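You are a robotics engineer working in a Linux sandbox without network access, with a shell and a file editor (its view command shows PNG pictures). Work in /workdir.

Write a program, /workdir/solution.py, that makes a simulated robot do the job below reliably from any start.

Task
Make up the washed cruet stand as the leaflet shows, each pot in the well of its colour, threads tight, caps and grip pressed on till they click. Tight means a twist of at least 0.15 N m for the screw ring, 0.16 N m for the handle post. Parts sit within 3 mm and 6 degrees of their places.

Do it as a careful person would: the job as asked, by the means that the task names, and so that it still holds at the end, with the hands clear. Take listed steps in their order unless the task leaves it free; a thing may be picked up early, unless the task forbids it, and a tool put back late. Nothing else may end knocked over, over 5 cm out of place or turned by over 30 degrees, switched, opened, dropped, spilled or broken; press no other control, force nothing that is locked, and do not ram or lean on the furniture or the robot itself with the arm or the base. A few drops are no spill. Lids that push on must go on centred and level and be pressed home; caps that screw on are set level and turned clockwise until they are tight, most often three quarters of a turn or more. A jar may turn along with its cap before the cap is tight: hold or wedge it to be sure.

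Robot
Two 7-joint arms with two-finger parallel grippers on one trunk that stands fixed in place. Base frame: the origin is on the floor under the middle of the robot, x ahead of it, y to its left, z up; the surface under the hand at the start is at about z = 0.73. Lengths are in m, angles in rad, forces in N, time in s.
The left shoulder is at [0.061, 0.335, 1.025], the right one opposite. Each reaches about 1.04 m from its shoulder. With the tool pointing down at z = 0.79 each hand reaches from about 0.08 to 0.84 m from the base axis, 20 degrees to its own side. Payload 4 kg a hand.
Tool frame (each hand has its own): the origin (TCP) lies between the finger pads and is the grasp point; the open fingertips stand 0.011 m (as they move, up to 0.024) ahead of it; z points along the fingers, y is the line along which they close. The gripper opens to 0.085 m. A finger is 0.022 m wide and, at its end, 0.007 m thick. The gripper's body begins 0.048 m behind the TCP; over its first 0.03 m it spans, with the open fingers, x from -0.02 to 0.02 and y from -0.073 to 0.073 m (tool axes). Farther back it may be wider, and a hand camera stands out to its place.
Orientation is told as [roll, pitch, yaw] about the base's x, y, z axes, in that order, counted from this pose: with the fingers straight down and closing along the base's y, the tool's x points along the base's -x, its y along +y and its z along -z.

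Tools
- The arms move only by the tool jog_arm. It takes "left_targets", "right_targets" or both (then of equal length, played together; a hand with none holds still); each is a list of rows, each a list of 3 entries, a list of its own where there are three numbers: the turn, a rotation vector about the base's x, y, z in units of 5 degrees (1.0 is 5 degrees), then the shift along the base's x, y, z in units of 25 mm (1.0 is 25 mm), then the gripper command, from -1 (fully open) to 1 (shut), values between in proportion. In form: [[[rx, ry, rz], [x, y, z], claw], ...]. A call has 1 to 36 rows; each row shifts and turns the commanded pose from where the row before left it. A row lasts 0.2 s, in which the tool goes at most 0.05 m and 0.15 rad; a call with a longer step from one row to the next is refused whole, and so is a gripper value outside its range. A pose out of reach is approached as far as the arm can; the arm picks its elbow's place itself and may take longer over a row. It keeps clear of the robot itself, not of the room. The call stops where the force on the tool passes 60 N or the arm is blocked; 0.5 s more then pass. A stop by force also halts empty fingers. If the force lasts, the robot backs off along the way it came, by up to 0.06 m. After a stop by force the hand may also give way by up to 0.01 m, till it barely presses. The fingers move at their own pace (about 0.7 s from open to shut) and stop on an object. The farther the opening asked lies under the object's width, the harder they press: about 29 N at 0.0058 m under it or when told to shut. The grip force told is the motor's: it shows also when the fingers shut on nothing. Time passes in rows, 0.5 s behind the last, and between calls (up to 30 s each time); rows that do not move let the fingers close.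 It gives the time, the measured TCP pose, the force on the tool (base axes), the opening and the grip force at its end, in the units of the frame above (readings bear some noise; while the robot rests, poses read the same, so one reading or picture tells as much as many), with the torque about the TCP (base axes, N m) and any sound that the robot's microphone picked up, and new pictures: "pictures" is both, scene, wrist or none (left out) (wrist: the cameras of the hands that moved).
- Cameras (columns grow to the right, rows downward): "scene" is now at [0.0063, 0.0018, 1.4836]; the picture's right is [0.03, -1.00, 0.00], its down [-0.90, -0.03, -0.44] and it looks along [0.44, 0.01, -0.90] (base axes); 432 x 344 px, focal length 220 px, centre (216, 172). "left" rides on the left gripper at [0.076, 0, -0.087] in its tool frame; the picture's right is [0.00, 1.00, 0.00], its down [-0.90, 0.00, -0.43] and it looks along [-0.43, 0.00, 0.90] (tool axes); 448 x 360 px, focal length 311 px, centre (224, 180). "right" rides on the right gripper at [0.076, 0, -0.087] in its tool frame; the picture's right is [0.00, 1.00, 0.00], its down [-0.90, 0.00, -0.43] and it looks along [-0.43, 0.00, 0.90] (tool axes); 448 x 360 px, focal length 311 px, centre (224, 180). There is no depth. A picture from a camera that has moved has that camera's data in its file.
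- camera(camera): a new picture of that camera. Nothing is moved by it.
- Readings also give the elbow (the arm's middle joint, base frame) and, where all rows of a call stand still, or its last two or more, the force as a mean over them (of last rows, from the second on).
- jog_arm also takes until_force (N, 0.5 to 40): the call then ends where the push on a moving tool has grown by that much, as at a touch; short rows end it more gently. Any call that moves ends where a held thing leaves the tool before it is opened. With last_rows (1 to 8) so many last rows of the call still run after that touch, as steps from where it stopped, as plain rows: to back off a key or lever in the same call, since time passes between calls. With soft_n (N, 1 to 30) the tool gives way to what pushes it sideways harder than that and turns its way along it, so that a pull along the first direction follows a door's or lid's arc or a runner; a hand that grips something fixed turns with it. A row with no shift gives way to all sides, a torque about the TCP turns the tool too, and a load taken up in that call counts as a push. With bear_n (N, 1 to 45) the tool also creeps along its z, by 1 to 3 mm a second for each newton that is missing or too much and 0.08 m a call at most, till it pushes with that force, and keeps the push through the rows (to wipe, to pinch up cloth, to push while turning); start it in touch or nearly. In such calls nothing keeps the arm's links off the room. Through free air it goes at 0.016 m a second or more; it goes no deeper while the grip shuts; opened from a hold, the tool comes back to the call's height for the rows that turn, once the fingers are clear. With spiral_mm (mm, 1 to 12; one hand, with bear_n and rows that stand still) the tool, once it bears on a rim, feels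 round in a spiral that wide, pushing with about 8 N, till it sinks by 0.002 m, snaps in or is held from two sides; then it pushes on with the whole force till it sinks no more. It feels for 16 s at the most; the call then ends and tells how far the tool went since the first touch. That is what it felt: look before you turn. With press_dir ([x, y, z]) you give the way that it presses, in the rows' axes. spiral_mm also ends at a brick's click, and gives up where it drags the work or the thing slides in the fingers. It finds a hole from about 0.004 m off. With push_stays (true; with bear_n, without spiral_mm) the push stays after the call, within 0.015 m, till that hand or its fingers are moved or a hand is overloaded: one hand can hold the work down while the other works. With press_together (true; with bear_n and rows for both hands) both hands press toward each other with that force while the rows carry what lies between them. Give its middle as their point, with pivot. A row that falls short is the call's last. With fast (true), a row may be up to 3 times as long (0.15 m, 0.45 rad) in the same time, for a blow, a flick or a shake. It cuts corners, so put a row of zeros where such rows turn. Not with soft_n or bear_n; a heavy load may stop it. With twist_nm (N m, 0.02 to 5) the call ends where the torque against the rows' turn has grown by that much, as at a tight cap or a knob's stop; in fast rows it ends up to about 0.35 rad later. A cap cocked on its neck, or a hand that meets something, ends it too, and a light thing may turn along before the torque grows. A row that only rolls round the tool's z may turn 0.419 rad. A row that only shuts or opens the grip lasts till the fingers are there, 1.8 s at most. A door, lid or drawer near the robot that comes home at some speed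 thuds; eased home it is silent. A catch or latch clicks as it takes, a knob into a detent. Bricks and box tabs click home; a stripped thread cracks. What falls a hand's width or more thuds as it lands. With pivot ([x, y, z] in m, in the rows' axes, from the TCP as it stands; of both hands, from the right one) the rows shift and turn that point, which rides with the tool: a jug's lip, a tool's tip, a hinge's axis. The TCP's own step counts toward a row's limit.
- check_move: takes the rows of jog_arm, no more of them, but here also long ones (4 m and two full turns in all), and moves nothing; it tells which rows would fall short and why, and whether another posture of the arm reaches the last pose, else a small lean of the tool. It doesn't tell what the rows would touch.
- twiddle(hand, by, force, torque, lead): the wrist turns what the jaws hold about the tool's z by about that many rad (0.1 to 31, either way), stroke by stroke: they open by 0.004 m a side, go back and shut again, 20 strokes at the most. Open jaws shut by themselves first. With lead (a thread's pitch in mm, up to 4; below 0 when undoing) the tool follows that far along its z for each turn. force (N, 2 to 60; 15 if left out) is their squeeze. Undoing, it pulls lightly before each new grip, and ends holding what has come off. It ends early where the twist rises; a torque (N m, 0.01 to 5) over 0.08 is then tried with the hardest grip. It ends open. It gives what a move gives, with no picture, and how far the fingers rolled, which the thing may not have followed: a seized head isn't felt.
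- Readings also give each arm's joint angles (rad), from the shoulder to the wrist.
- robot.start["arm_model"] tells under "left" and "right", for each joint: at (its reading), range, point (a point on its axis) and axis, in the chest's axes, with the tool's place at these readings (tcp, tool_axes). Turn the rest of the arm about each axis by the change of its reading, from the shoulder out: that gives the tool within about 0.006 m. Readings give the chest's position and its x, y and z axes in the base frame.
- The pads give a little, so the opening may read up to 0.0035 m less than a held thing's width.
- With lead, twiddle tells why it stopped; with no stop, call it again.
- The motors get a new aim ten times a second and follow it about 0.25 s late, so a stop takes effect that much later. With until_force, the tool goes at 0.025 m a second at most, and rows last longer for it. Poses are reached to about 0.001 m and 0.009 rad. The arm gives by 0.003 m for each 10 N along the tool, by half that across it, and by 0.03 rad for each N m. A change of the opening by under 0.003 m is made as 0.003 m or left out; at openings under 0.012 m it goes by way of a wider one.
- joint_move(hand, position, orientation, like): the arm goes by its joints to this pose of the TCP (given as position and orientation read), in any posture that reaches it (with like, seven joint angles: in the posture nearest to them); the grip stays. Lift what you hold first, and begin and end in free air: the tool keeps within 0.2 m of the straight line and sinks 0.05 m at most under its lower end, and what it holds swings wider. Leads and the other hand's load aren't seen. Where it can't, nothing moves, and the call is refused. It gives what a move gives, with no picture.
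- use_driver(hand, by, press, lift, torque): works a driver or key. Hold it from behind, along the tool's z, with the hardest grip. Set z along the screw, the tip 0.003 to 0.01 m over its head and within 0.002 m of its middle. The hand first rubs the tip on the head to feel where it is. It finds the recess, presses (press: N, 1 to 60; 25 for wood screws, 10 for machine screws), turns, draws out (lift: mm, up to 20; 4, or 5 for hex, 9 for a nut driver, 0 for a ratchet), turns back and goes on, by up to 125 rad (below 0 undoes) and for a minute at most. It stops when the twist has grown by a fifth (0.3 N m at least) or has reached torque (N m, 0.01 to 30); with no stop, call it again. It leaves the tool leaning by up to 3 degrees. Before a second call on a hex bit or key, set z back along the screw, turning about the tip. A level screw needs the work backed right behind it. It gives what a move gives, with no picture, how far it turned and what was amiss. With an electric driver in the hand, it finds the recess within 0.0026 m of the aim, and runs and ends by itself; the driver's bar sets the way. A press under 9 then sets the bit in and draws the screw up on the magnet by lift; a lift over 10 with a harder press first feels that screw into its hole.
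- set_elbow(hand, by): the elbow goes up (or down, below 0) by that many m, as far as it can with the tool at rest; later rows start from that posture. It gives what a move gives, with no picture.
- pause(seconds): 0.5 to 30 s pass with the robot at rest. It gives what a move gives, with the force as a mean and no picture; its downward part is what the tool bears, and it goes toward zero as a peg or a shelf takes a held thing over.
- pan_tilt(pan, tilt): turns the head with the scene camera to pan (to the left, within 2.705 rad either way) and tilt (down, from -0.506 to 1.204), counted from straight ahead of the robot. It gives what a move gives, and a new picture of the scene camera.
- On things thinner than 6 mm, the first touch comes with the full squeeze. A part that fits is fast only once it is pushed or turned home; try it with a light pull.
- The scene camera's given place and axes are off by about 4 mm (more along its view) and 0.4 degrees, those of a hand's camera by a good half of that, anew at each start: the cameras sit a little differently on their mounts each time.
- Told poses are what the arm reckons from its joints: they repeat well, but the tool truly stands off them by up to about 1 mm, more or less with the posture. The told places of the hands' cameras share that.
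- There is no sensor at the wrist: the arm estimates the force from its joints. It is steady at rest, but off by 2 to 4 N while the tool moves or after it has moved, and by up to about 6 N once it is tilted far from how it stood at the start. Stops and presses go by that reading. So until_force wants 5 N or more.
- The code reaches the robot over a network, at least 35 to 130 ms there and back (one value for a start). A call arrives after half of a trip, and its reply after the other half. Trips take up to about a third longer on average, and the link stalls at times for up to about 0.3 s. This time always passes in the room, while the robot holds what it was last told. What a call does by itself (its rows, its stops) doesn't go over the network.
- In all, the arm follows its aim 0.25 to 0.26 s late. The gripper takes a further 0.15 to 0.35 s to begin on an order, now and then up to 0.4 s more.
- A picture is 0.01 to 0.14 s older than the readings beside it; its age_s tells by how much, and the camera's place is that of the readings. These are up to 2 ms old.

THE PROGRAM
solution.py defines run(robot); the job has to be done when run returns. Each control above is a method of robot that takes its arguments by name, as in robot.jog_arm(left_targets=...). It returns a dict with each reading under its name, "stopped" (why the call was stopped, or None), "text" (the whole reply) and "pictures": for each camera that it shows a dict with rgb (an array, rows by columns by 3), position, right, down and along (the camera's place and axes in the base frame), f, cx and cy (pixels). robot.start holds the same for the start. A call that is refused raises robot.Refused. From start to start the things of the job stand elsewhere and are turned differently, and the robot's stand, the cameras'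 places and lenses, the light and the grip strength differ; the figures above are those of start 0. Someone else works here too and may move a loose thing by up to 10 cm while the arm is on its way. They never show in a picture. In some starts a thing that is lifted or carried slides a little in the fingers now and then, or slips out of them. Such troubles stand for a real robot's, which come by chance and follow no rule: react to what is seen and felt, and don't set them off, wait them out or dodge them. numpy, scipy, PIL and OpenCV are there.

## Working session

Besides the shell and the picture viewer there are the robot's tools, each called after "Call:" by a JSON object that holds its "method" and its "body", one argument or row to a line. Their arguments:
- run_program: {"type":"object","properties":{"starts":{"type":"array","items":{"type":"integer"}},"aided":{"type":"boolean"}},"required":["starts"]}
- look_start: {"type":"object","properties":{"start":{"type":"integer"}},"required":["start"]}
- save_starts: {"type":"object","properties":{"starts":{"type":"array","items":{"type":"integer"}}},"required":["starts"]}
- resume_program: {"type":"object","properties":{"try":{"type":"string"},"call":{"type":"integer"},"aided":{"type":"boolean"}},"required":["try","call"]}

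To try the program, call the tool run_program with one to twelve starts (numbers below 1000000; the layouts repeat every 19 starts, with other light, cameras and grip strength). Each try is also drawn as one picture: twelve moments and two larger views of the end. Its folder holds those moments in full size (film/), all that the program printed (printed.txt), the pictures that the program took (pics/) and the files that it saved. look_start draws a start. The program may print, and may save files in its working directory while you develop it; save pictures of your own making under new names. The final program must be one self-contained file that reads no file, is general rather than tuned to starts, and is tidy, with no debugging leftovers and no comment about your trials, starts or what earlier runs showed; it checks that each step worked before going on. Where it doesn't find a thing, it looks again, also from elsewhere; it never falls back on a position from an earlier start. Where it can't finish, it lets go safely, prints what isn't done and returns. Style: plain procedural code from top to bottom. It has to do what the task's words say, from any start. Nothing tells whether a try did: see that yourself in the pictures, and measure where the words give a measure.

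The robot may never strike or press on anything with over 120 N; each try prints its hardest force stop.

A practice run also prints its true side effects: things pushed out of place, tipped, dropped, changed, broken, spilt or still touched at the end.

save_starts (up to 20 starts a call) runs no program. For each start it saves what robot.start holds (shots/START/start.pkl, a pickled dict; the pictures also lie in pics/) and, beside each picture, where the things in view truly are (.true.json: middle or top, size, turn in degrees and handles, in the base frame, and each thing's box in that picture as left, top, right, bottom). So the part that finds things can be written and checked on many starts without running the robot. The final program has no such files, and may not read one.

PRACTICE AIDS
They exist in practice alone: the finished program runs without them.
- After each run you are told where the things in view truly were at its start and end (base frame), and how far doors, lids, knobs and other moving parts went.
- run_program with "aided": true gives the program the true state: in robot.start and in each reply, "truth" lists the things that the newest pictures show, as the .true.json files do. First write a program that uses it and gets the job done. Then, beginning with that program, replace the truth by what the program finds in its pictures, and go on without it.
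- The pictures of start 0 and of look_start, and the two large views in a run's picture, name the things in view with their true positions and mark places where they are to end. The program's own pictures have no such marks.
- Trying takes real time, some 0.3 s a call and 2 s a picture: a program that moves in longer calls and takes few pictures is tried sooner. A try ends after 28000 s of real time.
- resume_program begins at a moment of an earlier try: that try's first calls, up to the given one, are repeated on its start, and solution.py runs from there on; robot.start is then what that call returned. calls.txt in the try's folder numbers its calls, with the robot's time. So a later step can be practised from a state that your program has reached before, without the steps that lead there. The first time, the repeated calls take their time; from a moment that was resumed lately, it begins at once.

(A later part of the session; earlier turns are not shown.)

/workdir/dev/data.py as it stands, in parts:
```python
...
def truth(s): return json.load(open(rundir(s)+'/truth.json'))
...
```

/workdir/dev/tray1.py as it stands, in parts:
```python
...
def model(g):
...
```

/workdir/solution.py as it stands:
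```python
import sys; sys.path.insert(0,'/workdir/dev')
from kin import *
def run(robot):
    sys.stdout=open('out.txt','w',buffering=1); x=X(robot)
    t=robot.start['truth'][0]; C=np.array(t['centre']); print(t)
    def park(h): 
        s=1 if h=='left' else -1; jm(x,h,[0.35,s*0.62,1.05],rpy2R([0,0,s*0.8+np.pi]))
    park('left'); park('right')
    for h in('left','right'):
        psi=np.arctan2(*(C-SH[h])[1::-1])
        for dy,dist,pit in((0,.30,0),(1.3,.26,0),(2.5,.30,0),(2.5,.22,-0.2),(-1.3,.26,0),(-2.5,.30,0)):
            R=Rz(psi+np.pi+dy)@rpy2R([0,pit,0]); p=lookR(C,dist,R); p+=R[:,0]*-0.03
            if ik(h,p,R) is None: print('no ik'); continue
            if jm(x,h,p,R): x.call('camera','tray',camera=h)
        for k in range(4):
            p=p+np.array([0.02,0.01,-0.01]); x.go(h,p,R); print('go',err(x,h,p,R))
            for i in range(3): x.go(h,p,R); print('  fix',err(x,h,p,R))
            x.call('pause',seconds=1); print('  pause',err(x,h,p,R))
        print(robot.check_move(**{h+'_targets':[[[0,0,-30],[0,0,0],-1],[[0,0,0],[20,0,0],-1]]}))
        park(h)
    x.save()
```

View /workdir/view/a.png

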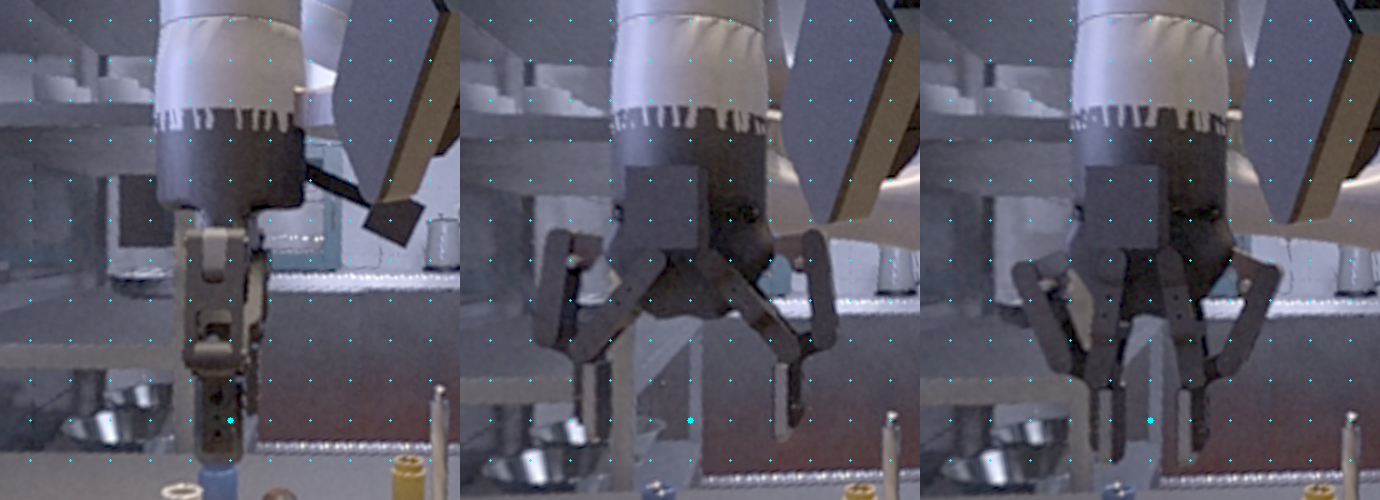

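```bash
cd /workdir; cat > dev/src/10_shapes.py <<'E'
"""Makes up the cruet stand as its leaflet shows, finding every part with the cameras."""
from functools import lru_cache
from types import SimpleNamespace

import cv2
import numpy as np
from scipy.spatial.transform import Rotation

# ---------------------------------------------------------------------------------------------
# The kit. Every part is round: it is given by its profile, (radius, height) in mm.
# ---------------------------------------------------------------------------------------------

PROFILES = {
    'post': [(0, 0), (14.5, 0), (14.5, 18), (7.5, 18), (7.5, 135), (4, 135), (4, 147), (0, 147)],
    'cruet': [(0, 0), (23.5, 0), (24, 2), (24, 54), (23.3, 59), (21.6, 64), (18.8, 68.5),
              (13, 74), (13, 90), (9, 90), (9, 60), (0, 60)],
    'shaker': [(0, 0), (19.5, 0), (20, 2), (20, 46), (19, 49), (16, 51), (16, 66), (12.5, 66),
               (12.5, 3), (0, 3)],
    'chilli pot': [(0, 0), (26, 0), (26, 44), (23, 44), (23, 3), (0, 3)],
    'toothpick pot': [(0, 0), (17, 0), (17, 48.5), (15, 50), (15, 60), (12.5, 60), (12.5, 3),
                      (0, 3)],
    'liner': [(0, 0), (22, 0), (22, 52), (19, 52), (19, 3), (0, 3)],
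    'pourer': [(0, 0), (8.3, 0), (8.3, 9), (13, 9), (13, 17), (4.5, 17), (3, 32), (0, 32)],
    'sifter': [(0, 0), (12, 0), (12, 7), (15.5, 7), (15.5, 15), (0, 15)],
    'ring': [(11, 17), (17, 17), (17, 0), (20.5, 0), (20.5, 19.5), (11, 19.5), (11, 17)],
    'dust cap': [(0, 35), (14, 35), (14, 0), (17, 0), (17, 38), (0, 38)],
    'grip': [(0, 0), (10.5, 0), (10.5, 12), (17, 18), (17, 31), (11, 37), (0, 37)],
    'lid': [(0, 0), (18, 0), (18, 7), (24, 7), (24, 11), (6, 13), (6, 18), (8, 21), (8, 27),
            (6.5, 28), (0, 28)],
    'cap': [(0, 12), (15.5, 12), (15.5, 0), (18.3, 0), (18.3, 15), (0, 15)],
}
HEIGHT = {shape: max(z for _, z in p) / 1000 for shape, p in PROFILES.items()}
RADIUS = {shape: max(r for r, _ in p) / 1000 for shape, p in PROFILES.items()}

# How a standing part is held: the fingertips' height over its foot, and its width there (m).
GRASP = {
    'post': (0.105, 0.015), 'cruet': (0.044, 0.048), 'shaker': (0.032, 0.040),
    'chilli pot': (0.026, 0.052), 'toothpick pot': (0.032, 0.034), 'liner': (0.0425, 0.044),
    'pourer': (0.010, 0.026), 'sifter': (0.008, 0.031), 'ring': (0.005, 0.041),
    'dust cap': (0.016, 0.034), 'grip': (0.015, 0.034), 'lid': (0.016, 0.016),
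    'cap': (0.004, 0.0365),
}

# The tray in its own frame (m): x along it, y toward the row of the stud, z up from its foot.
TRAY_HALF = np.array([0.145, 0.080])
TRAY_TOP, WELL_RIM, STUD_TOP = 0.016, 0.030, 0.034
SPOTS = {'stud': (0.0, 0.040), 'brown': (-0.085, 0.040), 'green': (0.085, 0.040),
         'white': (-0.108, -0.040), 'blue': (-0.038, -0.040), 'yellow': (0.030, -0.040),
         'red': (0.104, -0.040)}
WELLS = {'brown': 0.024, 'green': 0.024, 'white': 0.020, 'blue': 0.020, 'yellow': 0.017,
         'red': 0.026}

TABLE_Z, BOARD_Z = 0.730, 0.738
BOARD_HALF = np.array([0.175, 0.460])
LEAFLET_HALF, LEAFLET_TOP = np.array([0.0965, 0.210]), 0.995

E
cat > dev/src/20_arm.py <<'E'

# ---------------------------------------------------------------------------------------------
# Geometry and the arms' kinematics
# ---------------------------------------------------------------------------------------------

HANDS = ('left', 'right')
UP = np.array([0.0, 0.0, 1.0])
TOOL_DOWN = np.diag([-1.0, 1.0, -1.0])
LENS = np.array([0.076, 0.0, -0.087])
LENS_ALONG = np.array([-0.4308, 0.0, 0.9024])
FULL_OPEN = 0.085


class Trouble(Exception):
    """A step did not go as it should."""


def unit(v):
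    return v / (np.linalg.norm(v, axis=-1, keepdims=True) + 1e-12)


def wrap(angle):
    return (angle + np.pi) % (2 * np.pi) - np.pi


def angle_between(a, b):
    return np.arccos(np.clip(a @ b, -1, 1))


def turn_z(angle):
    c, s = np.cos(angle), np.sin(angle)
    return np.array([[c, -s, 0], [s, c, 0], [0, 0, 1]])


def turn_y(angle):
    c, s = np.cos(angle), np.sin(angle)
    return np.array([[c, 0, s], [0, 1, 0], [-s, 0, c]])


def turn(vector):
    return Rotation.from_rotvec(vector).as_matrix()


def turn_vector(R):
    return Rotation.from_matrix(R).as_rotvec()


def turn_onto(a, b):
    """The least turn that takes direction a to direction b."""
    return turn(unit(np.cross(a, b)) * angle_between(a, b))


def tool_axes(yaw, lean=0.0):
    """Axes of a tool that points down; a lean above 0 raises its camera."""
    return turn_z(yaw) @ turn_y(lean) @ TOOL_DOWN


def read_arm(model, chest):
    """Shoulder, link lengths and joint senses, from the arm's model turned to its zero posture."""
    R, t, points, axes = np.eye(3), np.zeros(3), [], []
    for axis, point, at in zip(model['axis'], model['point'], model['at']):
        axes.append(R @ unit(np.array(axis)))
        points.append(R @ point + t)
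        Q = turn(-at * axes[-1])
        R, t = Q @ R, Q @ (t - points[-1]) + points[-1]
    heights = [points[1][2], points[3][2], points[5][2], (R @ model['tcp'] + t)[2]]
    return SimpleNamespace(shoulder=points[1] + chest, links=np.diff(heights),
                           senses=np.sign(np.sum(axes, axis=1)),
                           limits=np.array(model['range'])[:, 1])


def posture(arm, p, R, swivel=0.0):
    """Joint angles for a tool pose with the elbow up (or swung aside), or None."""
    upper, fore, hand = arm.links
    wrist = p - hand * R[:, 2] - arm.shoulder
    cos_elbow = (wrist @ wrist - upper ** 2 - fore ** 2) / (2 * upper * fore)
    if abs(cos_elbow) > 0.999:
        return None
    elbow = np.arccos(cos_elbow)
    line = unit(wrist)
    above = unit(UP - line * line[2])
    rise = np.arctan2(fore * np.sin(elbow), upper + fore * cos_elbow)
    e = line * np.cos(rise) + np.sin(rise) * (above * np.cos(swivel)
                                              + np.cross(line, above) * np.sin(swivel))
    q1, q2 = np.arctan2(e[1], e[0]), np.arccos(np.clip(e[2], -1, 1))
    if e[:2] @ wrist[:2] < 0:
        q1, q2 = wrap(q1 + np.pi), -q2
    A = turn_z(q1) @ turn_y(q2)
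    f = A.T @ (wrist - upper * e)
    q3 = np.arctan2(f[1], f[0])
    M = (A @ turn_z(q3) @ turn_y(elbow)).T @ R @ turn_z(np.pi)
    q5, q6 = np.arctan2(M[1, 2], M[0, 2]), np.arccos(np.clip(M[2, 2], -1, 1))
    q7 = np.arctan2(M[2, 1], -M[2, 0])
    if abs(q5) > np.pi / 2:
        q5, q6, q7 = wrap(q5 + np.pi), -q6, wrap(q7 + np.pi)
    return np.array([q1, q2, q3, elbow, q5, q6, q7]) * arm.senses


def strain(arm, p, R):
    """How awkward a pose is for an arm: 0 is at ease, inf is out of its reach."""
    q = posture(arm, p, R)
    if q is None:
        return np.inf
    spare = arm.limits - np.abs(q)
    if spare[3] < 0.03 or q[3] < 0.3 or min(spare[1], spare[5]) < 0.1 or spare[6] < 0.3:
        return np.inf
    near_limit = np.maximum(0, 1 - np.array([spare[3] / 0.2, q[3] / 0.7, spare[5] / 0.3, spare[6]]))
    return near_limit.sum() + 0.5 * abs(q[4]) + 2 * max(0.0, 1 - abs(q[5]) / 0.3)

E
cat > dev/src/30_clear.py <<'E'

# ---------------------------------------------------------------------------------------------
# Room for the hand
# ---------------------------------------------------------------------------------------------

def tip_reach(opening):
    """How far the fingertips stand ahead of the TCP."""
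    return np.sqrt(0.0572 ** 2 - (opening / 2 - 0.0062) ** 2) - 0.0334


@lru_cache(maxsize=None)
def hand_points(opening_mm):
    """Points on the skin of the fingers, the gripper, the camera and the wrist (tool frame)."""
    half, tip = opening_mm / 2, 1000 * tip_reach(opening_mm / 1000)
    edge = np.array([(half, tip, 11), (half + 7, tip, 11), (half + 14, tip - 8, 11),
                     (half + 15, tip - 36, 11), (half + 28, tip - 41, 17),
                     (half + 33, tip - 50, 19), (63 + half / 4, -68 - half / 2, 19),
                     (38, -100, 20)])
    points = []
    for a, b in zip(edge, edge[1:]):
        for y, z, x in np.linspace(a, b, int(np.hypot(*(b - a)[:2]) / 8) + 2)[:-1]:
            points += [(sx * x, sy * y, z) for sx in (-1, -0.5, 0, 0.5, 1) for sy in (-1, 1)]
    points += [(x, y, z) for x in (-20, 20) for y in range(-36, 37, 12) for z in (-50, -70, -90)]
    points += [(r * np.cos(a), r * np.sin(a), z) for a in np.arange(16) * np.pi / 8
               for r, z in ((38, -102), (38, -125), (39, -150), (41, -180), (45, -215),
                            (48, -250), (50, -290), (50, -330))]
    points += [(x, y, z) for y in (-20, -7, 7, 20)
               for x, z in ((65, -95), (77, -89), (88, -85), (93, -96), (98, -107), (76, -116),
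                            (52, -110), (-55, -87), (-55, -107), (-55, -127))]
    return np.array(points) / 1000


@lru_cache(maxsize=None)
def drums(shape):
    """A part's bulk as a stack of (radius, bottom, top)."""
    p = np.array(PROFILES[shape]) / 1000
    return [(max(a[0], b[0]), a[1], b[1]) for a, b in zip(p, p[1:]) if b[1] > a[1]]


def gap(outward):
    """Distance to a convex body, from how far a point lies outside each pair of its faces."""
    outward = np.array(outward)
    return np.linalg.norm(np.maximum(outward, 0), axis=0) + np.minimum(outward.max(axis=0), 0)


def part_gap(part, points):
    d = points - part.foot
    along = d @ part.axis
    across = np.linalg.norm(d - along[:, None] * part.axis, axis=1)
    return np.min([gap([across - r, np.maximum(lo - along, along - hi)])
                   for r, lo, hi in drums(part.shape)], axis=0)


def slab_gap(slab, half, top, points):
    """Distance to a block that stands on the table, given its place and yaw."""
    local = np.abs((points - slab.foot) @ turn_z(slab.yaw))[:, :2] - half
    return gap([local[:, 0], local[:, 1], points[:, 2] - top])


def leaflet_gap(leaflet, points):
    """The leaflet leans back from the front edge of its foot; the space behind it is kept free."""
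    local = (points - leaflet.foot) @ turn_z(leaflet.yaw)
    slope = unit(np.array([LEAFLET_TOP - TABLE_Z, 0, -2 * LEAFLET_HALF[0]]))
    before = -(local + [LEAFLET_HALF[0], 0, 0]) @ slope
    return gap([before, np.abs(local[:, 1]) - LEAFLET_HALF[1], points[:, 2] - LEAFLET_TOP])


def ground_gap(job, points):
    return np.minimum(points[:, 2] - TABLE_Z, slab_gap(job.board, BOARD_HALF, BOARD_Z, points))


def room(job, points, ignore=()):
    """The least distance from the points to the tray, the leaflet and the parts on the table."""
    least = min(slab_gap(job.tray, TRAY_HALF, BOARD_Z + WELL_RIM, points).min(),
                leaflet_gap(job.leaflet, points).min() - 0.012)
    for part in job.parts:
        if part.foot is not None and not any(part is other for other in ignore):
            near = points[((points - part.foot) ** 2).sum(axis=1) < (HEIGHT[part.shape] + 0.06) ** 2]
            if len(near):
                least = min(least, part_gap(part, near).min())
    return least


def hand_at(p, R, opening):
    return p + hand_points(int(round(opening * 1000))) @ R.T

E
cat > dev/src/40_motion.py <<'E'

# ---------------------------------------------------------------------------------------------
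# Moving
# ---------------------------------------------------------------------------------------------

def ask(job, tool, **arguments):
    reply = getattr(job.robot, tool)(**arguments)
    if 'left_position' in reply:
        job.now = reply
    return reply


def pose(job, hand):
    """The measured pose of a tool."""
    R = Rotation.from_euler('xyz', job.now[hand + '_orientation']).as_matrix() @ TOOL_DOWN
    return np.array(job.now[hand + '_position']), R


def opening_of(job, hand):
    return job.now[hand + '_gripper_width']


def straight(start, p, R, step=0.048, swing=0.14):
    """Poses, a row apart, on the straight way from one pose to another."""
    shift, spin = p - start[0], turn_vector(R @ start[1].T)
    n = int(max(1, np.ceil(np.linalg.norm(shift) / step), np.ceil(np.linalg.norm(spin) / swing)))
    return [(start[0] + shift * k / n, turn(spin * k / n) @ start[1]) for k in range(1, n + 1)]


def rows_for(job, hand, poses):
    claw = float(np.clip(1 - 2 * job.claw[hand] / FULL_OPEN, -1, 1))
    return [[(turn_vector(R @ R0.T) / np.radians(5)).tolist(), ((p - p0) / 0.025).tolist(), claw]
            for (p0, R0), (p, R) in zip([job.aim[hand]] + poses, poses)]


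def follow_aim(job, hand, goal, reply, pressing):
    """Keeps the program's idea of the commanded pose in step with the robot's."""
    start, (p, R) = job.aim[hand], pose(job, hand)
    if hand + ' hand out of reach' in reply['text']:
        job.aim[hand] = (p, R)
    elif reply['stopped'] or pressing:
        way = unit(goal[0] - start[0])
        spin = turn_vector(R @ goal[1].T)
        job.aim[hand] = (p if pressing else start[0] + way * (way @ (p - start[0])),
                         R if np.linalg.norm(spin) > 0.02 else goal[1])
    else:
        job.aim[hand] = (goal[0] + 0.2 * (p - goal[0]),
                         turn(0.2 * turn_vector(R @ goal[1].T)) @ goal[1])


def jog(job, hand, poses, **options):
    """Takes a tool through the poses; ends at the first stop."""
    while True:
        batch, poses = poses[:36], poses[36:]
        wanted = {k: v for k, v in options.items() if k != 'pictures' or not poses}
        reply = ask(job, 'jog_arm', **{hand + '_targets': rows_for(job, hand, batch)}, **wanted)
        follow_aim(job, hand, batch[-1], reply, 'bear_n' in options)
        if reply['stopped'] or not poses:
            return reply


def go(job, hand, p, R=None, step=0.048, **options):
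    R = job.aim[hand][1] if R is None else R
    return jog(job, hand, straight(job.aim[hand], p, R, step), **options)


def shift(job, hand, by, **options):
    return go(job, hand, job.aim[hand][0] + by, **options)


def set_fingers(job, hand, opening, **options):
    job.claw[hand] = min(opening, FULL_OPEN)
    return jog(job, hand, [job.aim[hand]], **options)


def joint_go(job, hand, p, R):
    """Goes by the joints to a pose, into the posture with the elbow up."""
    like = posture(job.arms[hand], p, R)
    if like is None:
        return False
    try:
        reply = ask(job, 'joint_move', hand=hand, position=p.tolist(), like=like.tolist(),
                    orientation=Rotation.from_matrix(R @ TOOL_DOWN).as_euler('xyz').tolist())
    except job.robot.Refused:
        return False
    job.aim[hand] = pose(job, hand) if reply['stopped'] else (p, R)
    return not reply['stopped']


def cruise_height(job, hand, R):
    """A height of the TCP at which the hand and its load pass over everything on the board."""
    tops = [part.foot[2] + HEIGHT[part.shape] for part in job.parts if part.foot is not None]
    points = hand_points(85)
    load = job.held[hand]
    if load is not None:
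        points = np.vstack([points, part_points(load.shape, load.grip_foot, load.grip_axis)])
    return max(tops + [BOARD_Z + 0.1]) + 0.03 - (points @ R[2]).min()


def part_points(shape, foot, axis):
    """Points on a part's skin."""
    ring = np.array([(np.cos(a), np.sin(a), 0) for a in np.arange(12) * np.pi / 6])
    local = [r * ring + z * UP for r, lo, hi in drums(shape)
             for z in np.linspace(lo, hi, int((hi - lo) / 0.015) + 2)]
    return foot + np.vstack(local) @ turn_onto(UP, unit(axis + [1e-6, 0, 0])).T


def sweep(job, hand, start, goal):
    """Poses from start to goal that turn the way round which the wrist's last joint allows."""
    arm = job.arms[hand]
    total = goal[1] @ start[1].T
    yaw = np.arctan2(total[1, 0] - total[0, 1], total[0, 0] + total[1, 1])
    last = job.now[hand + '_joint angles'][6]
    bearings = [np.arctan2(*(p - arm.links[2] * R[:, 2] - arm.shoulder)[1::-1])
                for p, R in (start, goal)]
    ends_at = last * arm.senses[6] - yaw + wrap(bearings[1] - bearings[0])
    yaw += 2 * np.pi * np.round(ends_at / (2 * np.pi))
    rest = turn_vector(turn_z(-yaw) @ total)
    way = goal[0] - start[0]
    n = int(max(1, np.ceil(np.linalg.norm(way) / 0.047),
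                np.ceil((abs(yaw) + np.linalg.norm(rest)) / 0.145)))
    return [(start[0] + way * t, turn_z(yaw * t) @ turn(rest * t) @ start[1])
            for t in np.arange(1, n + 1) / n]


def is_upright(R):
    return R[2, 2] < -0.85


def travel(job, hand, p, R, **options):
    """Up, over everything, and down to a pose."""
    p0, R0 = job.aim[hand]
    height = max(cruise_height(job, hand, R0), cruise_height(job, hand, R))
    if np.linalg.norm((p - p0)[:2]) < 0.03 and np.linalg.norm(turn_vector(R @ R0.T)) < 0.2:
        height = 0.0
    high0, high1 = [np.array([q[0], q[1], max(q[2], height)]) for q in (p0, p)]
    poses = straight((p0, R0), high0, R0) if high0[2] > p0[2] else []
    if is_upright(R0) and is_upright(R):
        jog(job, hand, poses + sweep(job, hand, (high0, R0), (high1, R)))
        wanted = posture(job.arms[hand], high1, R)
        astray = wanted is not None and np.abs(wanted - job.now[hand + '_joint angles']).max() > 0.7
        if astray or np.linalg.norm(pose(job, hand)[0] - high1) > 0.005:
            joint_go(job, hand, high1, R)
    else:
        go(job, hand, high0 + 0.04 * UP)
        joint_go(job, hand, high1 + 0.04 * UP, R)
    reply = go(job, hand, p, R, **options)
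    here, axes = pose(job, hand)
    if np.linalg.norm(here - p) > 0.005 or np.linalg.norm(turn_vector(axes @ R.T)) > 0.04:
        raise Trouble('the %s hand did not get where it was sent' % hand)
    return reply


def park(job, hand):
    """Takes a hand out to its own side, clear of the other hand and of the head's view."""
    side = np.sign(job.arms[hand].shoulder[1])
    p = np.array([0.33, side * 0.60, 1.03])
    if np.linalg.norm(job.aim[hand][0] - p) > 0.02:
        last = job.now[hand + '_joint angles'][6] * job.arms[hand].senses[6]
        travel(job, hand, p, tool_axes(side * 0.78 + np.pi - np.clip(last, -1.8, 1.8)))

E
cat > dev/build.py <<'E'
import glob,sys
# usage: build.py [extra files appended]; without extras -> the clean final program
s=''.join(open(f).read() for f in sorted(glob.glob('/workdir/dev/src/*.py')))
for f in sys.argv[1:]: s+='\n'+open(f).read()
open('/workdir/solution.py','w').write(s.rstrip('\n')+'\n')
E
cat > dev/dbg.py <<'E'
# ---- development logging (not part of the final program)
import sys as _sys, pickle as _pickle, time as _time, json as _json
_LOG=open('out.txt','w',buffering=1); _N=[0]; _PICS=[]
def log(*a): print(*a,file=_LOG)
_ask=ask
def ask(job,tool,**k):
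    t0=_time.time()
    try: r=_ask(job,tool,**k)
    except job.robot.Refused as e:
        log('   REFUSED',tool,e); raise
    if tool!='check_move': _N[0]+=1
    hs=[h for h in HANDS if h+'_targets' in k or k.get('hand')==h]
    known=('time','left_','right_','chest','head','left j','right j','pictures')
    extra=[l.replace("; the commanded pose now lies on the row's line, as far along as the tool got",'') for l in r['text'].split('\n') if l and not l.startswith(known)]
    opts={a:b for a,b in k.items() if not a.endswith('targets') and a not in('hand','position','orientation','like')}
    s=' '.join('%s n%d p%s o%s F%s M%s w%.1f q%s'%(h[0],len(k.get(h+'_targets',[])),r[h+'_position'],r[h+'_orientation'],r[h+'_wrist_force'],r[h+'_moment'],r[h+'_gripper_width']*1000,np.round(r[h+'_joint angles'],1).tolist()) for h in hs).replace(', ',' ')
    log('   #%d %.0fs %s'%(_N[0],job.now['time'],tool if tool!='jog_arm' else ''),s,opts or '',extra or '')
    for c,p in (r.get('pictures') or {}).items():
        with open('pics.pkl','ab') as f: _pickle.dump(dict(n=_N[0],cam=c,pic=p,truth=r.get('truth'),r={a:b for a,b in job.now.items() if a not in('pictures','truth','text')}),f)
    return r
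E
cat > dev/exp1.py <<'E'
NAMES={'handle post':'post','brown cruet':'cruet','green cruet':'cruet','white shaker':'shaker','blue shaker':'shaker','red chilli pot':'chilli pot','yellow toothpick pot':'toothpick pot','steel liner':'liner','pourer':'pourer','sifter':'sifter','screw ring':'ring','dust cap':'dust cap','wooden grip':'grip','red lid':'lid','yellow cap':'cap'}
def mkjob(robot,layout):
    s=robot.start; import glob
    T=_json.load(open(glob.glob(f'/workdir/runs/00[56]_start{layout}')[0]+'/truth.json'))
    am=_pickle.load(open(f'/workdir/shots/{layout}/start.pkl','rb'))['arm_model']
    job=SimpleNamespace(robot=robot,now=s,aim={},claw={h:FULL_OPEN for h in HANDS},held={h:None for h in HANDS},parts=[])
    job.arms={h:read_arm(am[h],np.array(s['chest position'])) for h in HANDS}
    for h in HANDS: job.aim[h]=pose(job,h)
    for t in T:
        c=np.array(t['centre'])
        if t['name'] in NAMES: job.parts.append(SimpleNamespace(name=t['name'],shape=NAMES[t['name']],foot=np.array([c[0],c[1],BOARD_Z]),axis=UP,done=False))
        elif 'tray' in t['name']: job.tray=SimpleNamespace(foot=np.array([c[0],c[1],BOARD_Z]),yaw=np.radians(t['yaw']))
        elif 'board' in t['name']: job.board=SimpleNamespace(foot=np.array([c[0],c[1],TABLE_Z]),yaw=0.)
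        else: job.leaflet=SimpleNamespace(foot=np.array([c[0],c[1],TABLE_Z]),yaw=np.radians(t['yaw']+90))
    return job
def bestyaw(job,h,p,w,ign,prefer=None):
    best=[]
    for yaw in np.arange(0,2*np.pi,np.pi/18):
        R=tool_axes(yaw); st=max(strain(job.arms[h],p,R),strain(job.arms[h],p+0.12*UP,R))
        if st==np.inf: continue
        g=room(job,hand_at(p,R,w),ign)
        best.append((st-min(g,0.012)*300+0.2*np.linalg.norm(turn_vector(R@job.aim[h][1].T)),yaw,g))
    return min(best)[1:] if best else None
def pick(job,part):
    h='left' if part.foot[1]>job.board.foot[1] else 'right'; tip,w=GRASP[part.shape]
    park(job,'left' if h=='right' else 'right')
    p=part.foot+UP*(tip+tip_reach(w)); y,g=bestyaw(job,h,p,w+0.014,[part]); log('PICK',part.name,h,'room %.3f'%g)
    job.claw[h]=w+0.014; travel(job,h,p+UP*(HEIGHT[part.shape]-tip+0.015),tool_axes(y)); go(job,h,p,step=0.02)
    set_fingers(job,h,0); p,R=pose(job,h)
    part.grip_foot=np.array([0,0,(R.T@(part.foot-p))[2]]); part.grip_axis=-UP; part.foot=None; job.held[h]=part
    return h
def over(job,h,part,spot,z,clear=0.02,off=(0,0)):
    foot=job.tray.foot+turn_z(job.tray.yaw)@np.array([*SPOTS[spot],z])+[*off,0]; p=foot+UP*part.grip_foot[2]
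    y,g=bestyaw(job,h,p,GRASP[part.shape][1]+0.008,[q for q in job.parts if q.foot is not None and np.linalg.norm((q.foot-foot)[:2])<0.01]); log('PLACE',part.name,'room %.3f'%g,'tcp home z %.4f'%p[2])
    travel(job,h,p+UP*clear,tool_axes(y),pictures='wrist'); return foot,p
def level(job,h,part,t=''): log('  ',t,'foot z mm %.1f'%((pose(job,h)[0][2]-part.grip_foot[2]-BOARD_Z)*1000))
def release(job,h,part,foot):
    set_fingers(job,h,GRASP[part.shape][1]+0.008); part.foot=foot; part.done=True; job.held[h]=None
    r=shift(job,h,UP*(HEIGHT[part.shape]-GRASP[part.shape][0]+0.04),pictures='wrist')
def run(robot):
    job=mkjob(robot,8); ask(job,'pan_tilt',pan=2.0,tilt=0.0)
    def get(n): return [p for p in job.parts if p.name==n and not p.done][0]
    for n,spot,z,clear in (('handle post','stud',.016,.025),('green cruet','green',.018,.02),('brown cruet','brown',.018,.02),('blue shaker','blue',.018,.02),('white shaker','white',.018,.02),('red chilli pot','red',.018,.02),('yellow toothpick pot','yellow',.018,.02),
        ('steel liner','red',.021,.05),('pourer','green',.099,.015),('pourer','brown',.099,.015),('sifter','blue',.077,.015),('sifter','white',.077,.015),('screw ring','white',.075,.025),('screw ring','blue',.075,.025),('dust cap','green',.095,.045),('dust cap','brown',.095,.045),('wooden grip','stud',.151,.02),('red lid','red',.066,.015),('yellow cap','yellow',.066,.02)):
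        part=get(n); h=pick(job,part); foot,p=over(job,h,part,spot,z,clear)
        go(job,h,p-UP*0.006,step=0.004,until_force=6); level(job,h,part,'touch')
        if part.shape in('post','ring'):
            jog(job,h,[job.aim[h]]*3,bear_n=8); level(job,h,part,'bear 8')
            if part.shape=='post':
                for i in range(3):
                    r=ask(job,'twiddle',hand=h,by=25,force=30,torque=0.25,lead=1.0); level(job,h,part,'twiddled')
                    if r['stopped']: break
                job.aim[h]=pose(job,h)
            else:
                for i in range(8):
                    p0,R0=job.aim[h]; 
                    if i==0: set_fingers(job,h,0.049); jog(job,h,straight(job.aim[h],p0,turn_z(0.3)@R0)); set_fingers(job,h,0)
                    r=jog(job,h,straight(job.aim[h],job.aim[h][0],turn_z(-0.8)@job.aim[h][1]),bear_n=10,twist_nm=0.25); level(job,h,part,'turned')
                    if r['stopped']: break
                    set_fingers(job,h,0.049); jog(job,h,straight(job.aim[h],job.aim[h][0],turn_z(0.8)@job.aim[h][1],swing=0.4)); set_fingers(job,h,0)
        else:
            for f in ((10,) if 'pot' in n or 'cruet' in n or 'shaker' in n or part.shape in('liner','lid') else (10,18,28)):
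                jog(job,h,[job.aim[h]]*6,bear_n=f); level(job,h,part,'bear %d'%f)
        release(job,h,part,foot)
        log('TRUTH',[(t['name'],t['centre'],t['yaw'],t['tilt'],t['foot_top_z']) for t in job.now['truth'] if np.hypot(*(np.array(t['centre'])-foot)[:2])<0.02 or 'tray' in t['name']])
    park(job,h); ask(job,'pan_tilt',pan=0.0,tilt=1.0)
E
python3 dev/build.py dev/dbg.py dev/exp1.py
```

```text
(no output)
```

Call:
{"method": "run_program", "body": {
  "starts": [8],
  "aided": true
}}

```text
start 8: the program ran to its end; ended at 757 s after 300 calls; force stops 0; side effects: none; picture: runs/009_start8/film.png
truly, at the start (base frame, m): cruet tray middle [0.42, -0.01, 0.755], turned -90.0 degrees; brown cruet middle [0.315, 0.272, 0.783], turned 72.0 degrees; pourer middle [0.522, 0.399, 0.754], turned -87.0 degrees; green cruet middle [0.559, 0.313, 0.783], turned 70.0 degrees; pourer middle [0.57, 0.413, 0.754], turned 76.0 degrees; white shaker middle [0.57, -0.344, 0.771], turned 82.0 degrees; sifter middle [0.55, -0.097, 0.745], turned -11.0 degrees; blue shaker middle [0.555, -0.469, 0.771], turned -163.0 degrees; sifter middle [0.324, -0.302, 0.745], turned -122.0 degrees; red chilli pot middle [0.446, 0.365, 0.76], turned -1.0 degrees; steel liner middle [0.407, 0.252, 0.764], turned 81.0 degrees; red lid middle [0.337, 0.187, 0.752], turned -112.0 degrees; yellow toothpick pot middle [0.368, -0.466, 0.768], turned -106.0 degrees; dust cap middle [0.392, 0.449, 0.757], turned -107.0 degrees; dust cap middle [0.353, 0.395, 0.757], turned 98.0 degrees; screw ring middle [0.55, -0.277, 0.748], turned -87.0 degrees
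truly, at the end (base frame, m): cruet tray middle [0.422, -0.01, 0.755], turned -91.0 degrees; brown cruet middle [0.462, 0.074, 0.801], turned 77.0 degrees; green cruet middle [0.461, -0.096, 0.801], turned 71.0 degrees; white shaker middle [0.383, 0.098, 0.789], turned 16.0 degrees; blue shaker middle [0.381, 0.028, 0.789], turned -148.0 degrees; red chilli pot middle [0.38, -0.114, 0.778], turned -1.0 degrees; steel liner middle [0.38, -0.114, 0.787], turned 41.0 degrees; red lid middle [0.381, -0.114, 0.82], turned -143.0 degrees; yellow toothpick pot middle [0.381, -0.04, 0.786], turned 175.0 degrees; dust cap middle [0.461, -0.096, 0.855], turned -144.0 degrees; dust cap middle [0.462, 0.074, 0.855], turned 99.0 degrees; screw ring middle [0.383, 0.098, 0.828], turned -78.0 degrees; screw ring middle [0.381, 0.028, 0.829], turned 79.0 degrees; yellow cap middle [0.381, -0.04, 0.814], turned -62.0 degrees; handle post middle [0.462, -0.011, 0.83], turned -39.0 degrees; wooden grip middle [0.462, -0.011, 0.91], turned 86.0 degrees
```

```bash
cd /workdir; ls runs; wc runs/009_start8/out.txt; ls runs/009_start8 | head -30
```

```text
002_start1
003_start7
004_start7
005_start0
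005_start1
005_start10
005_start11
005_start2
005_start3
005_start4
005_start5
005_start6
005_start7
005_start8
005_start9
006_start12
006_start13
006_start14
006_start15
006_start16
006_start17
006_start18
007_start27
007_start8
008_start5
008_start8
009_start8
  425  8978 53147 runs/009_start8/out.txt
calls.txt
film
film.png
out.txt
pics
pics.pkl
printed.txt
solution.py
```

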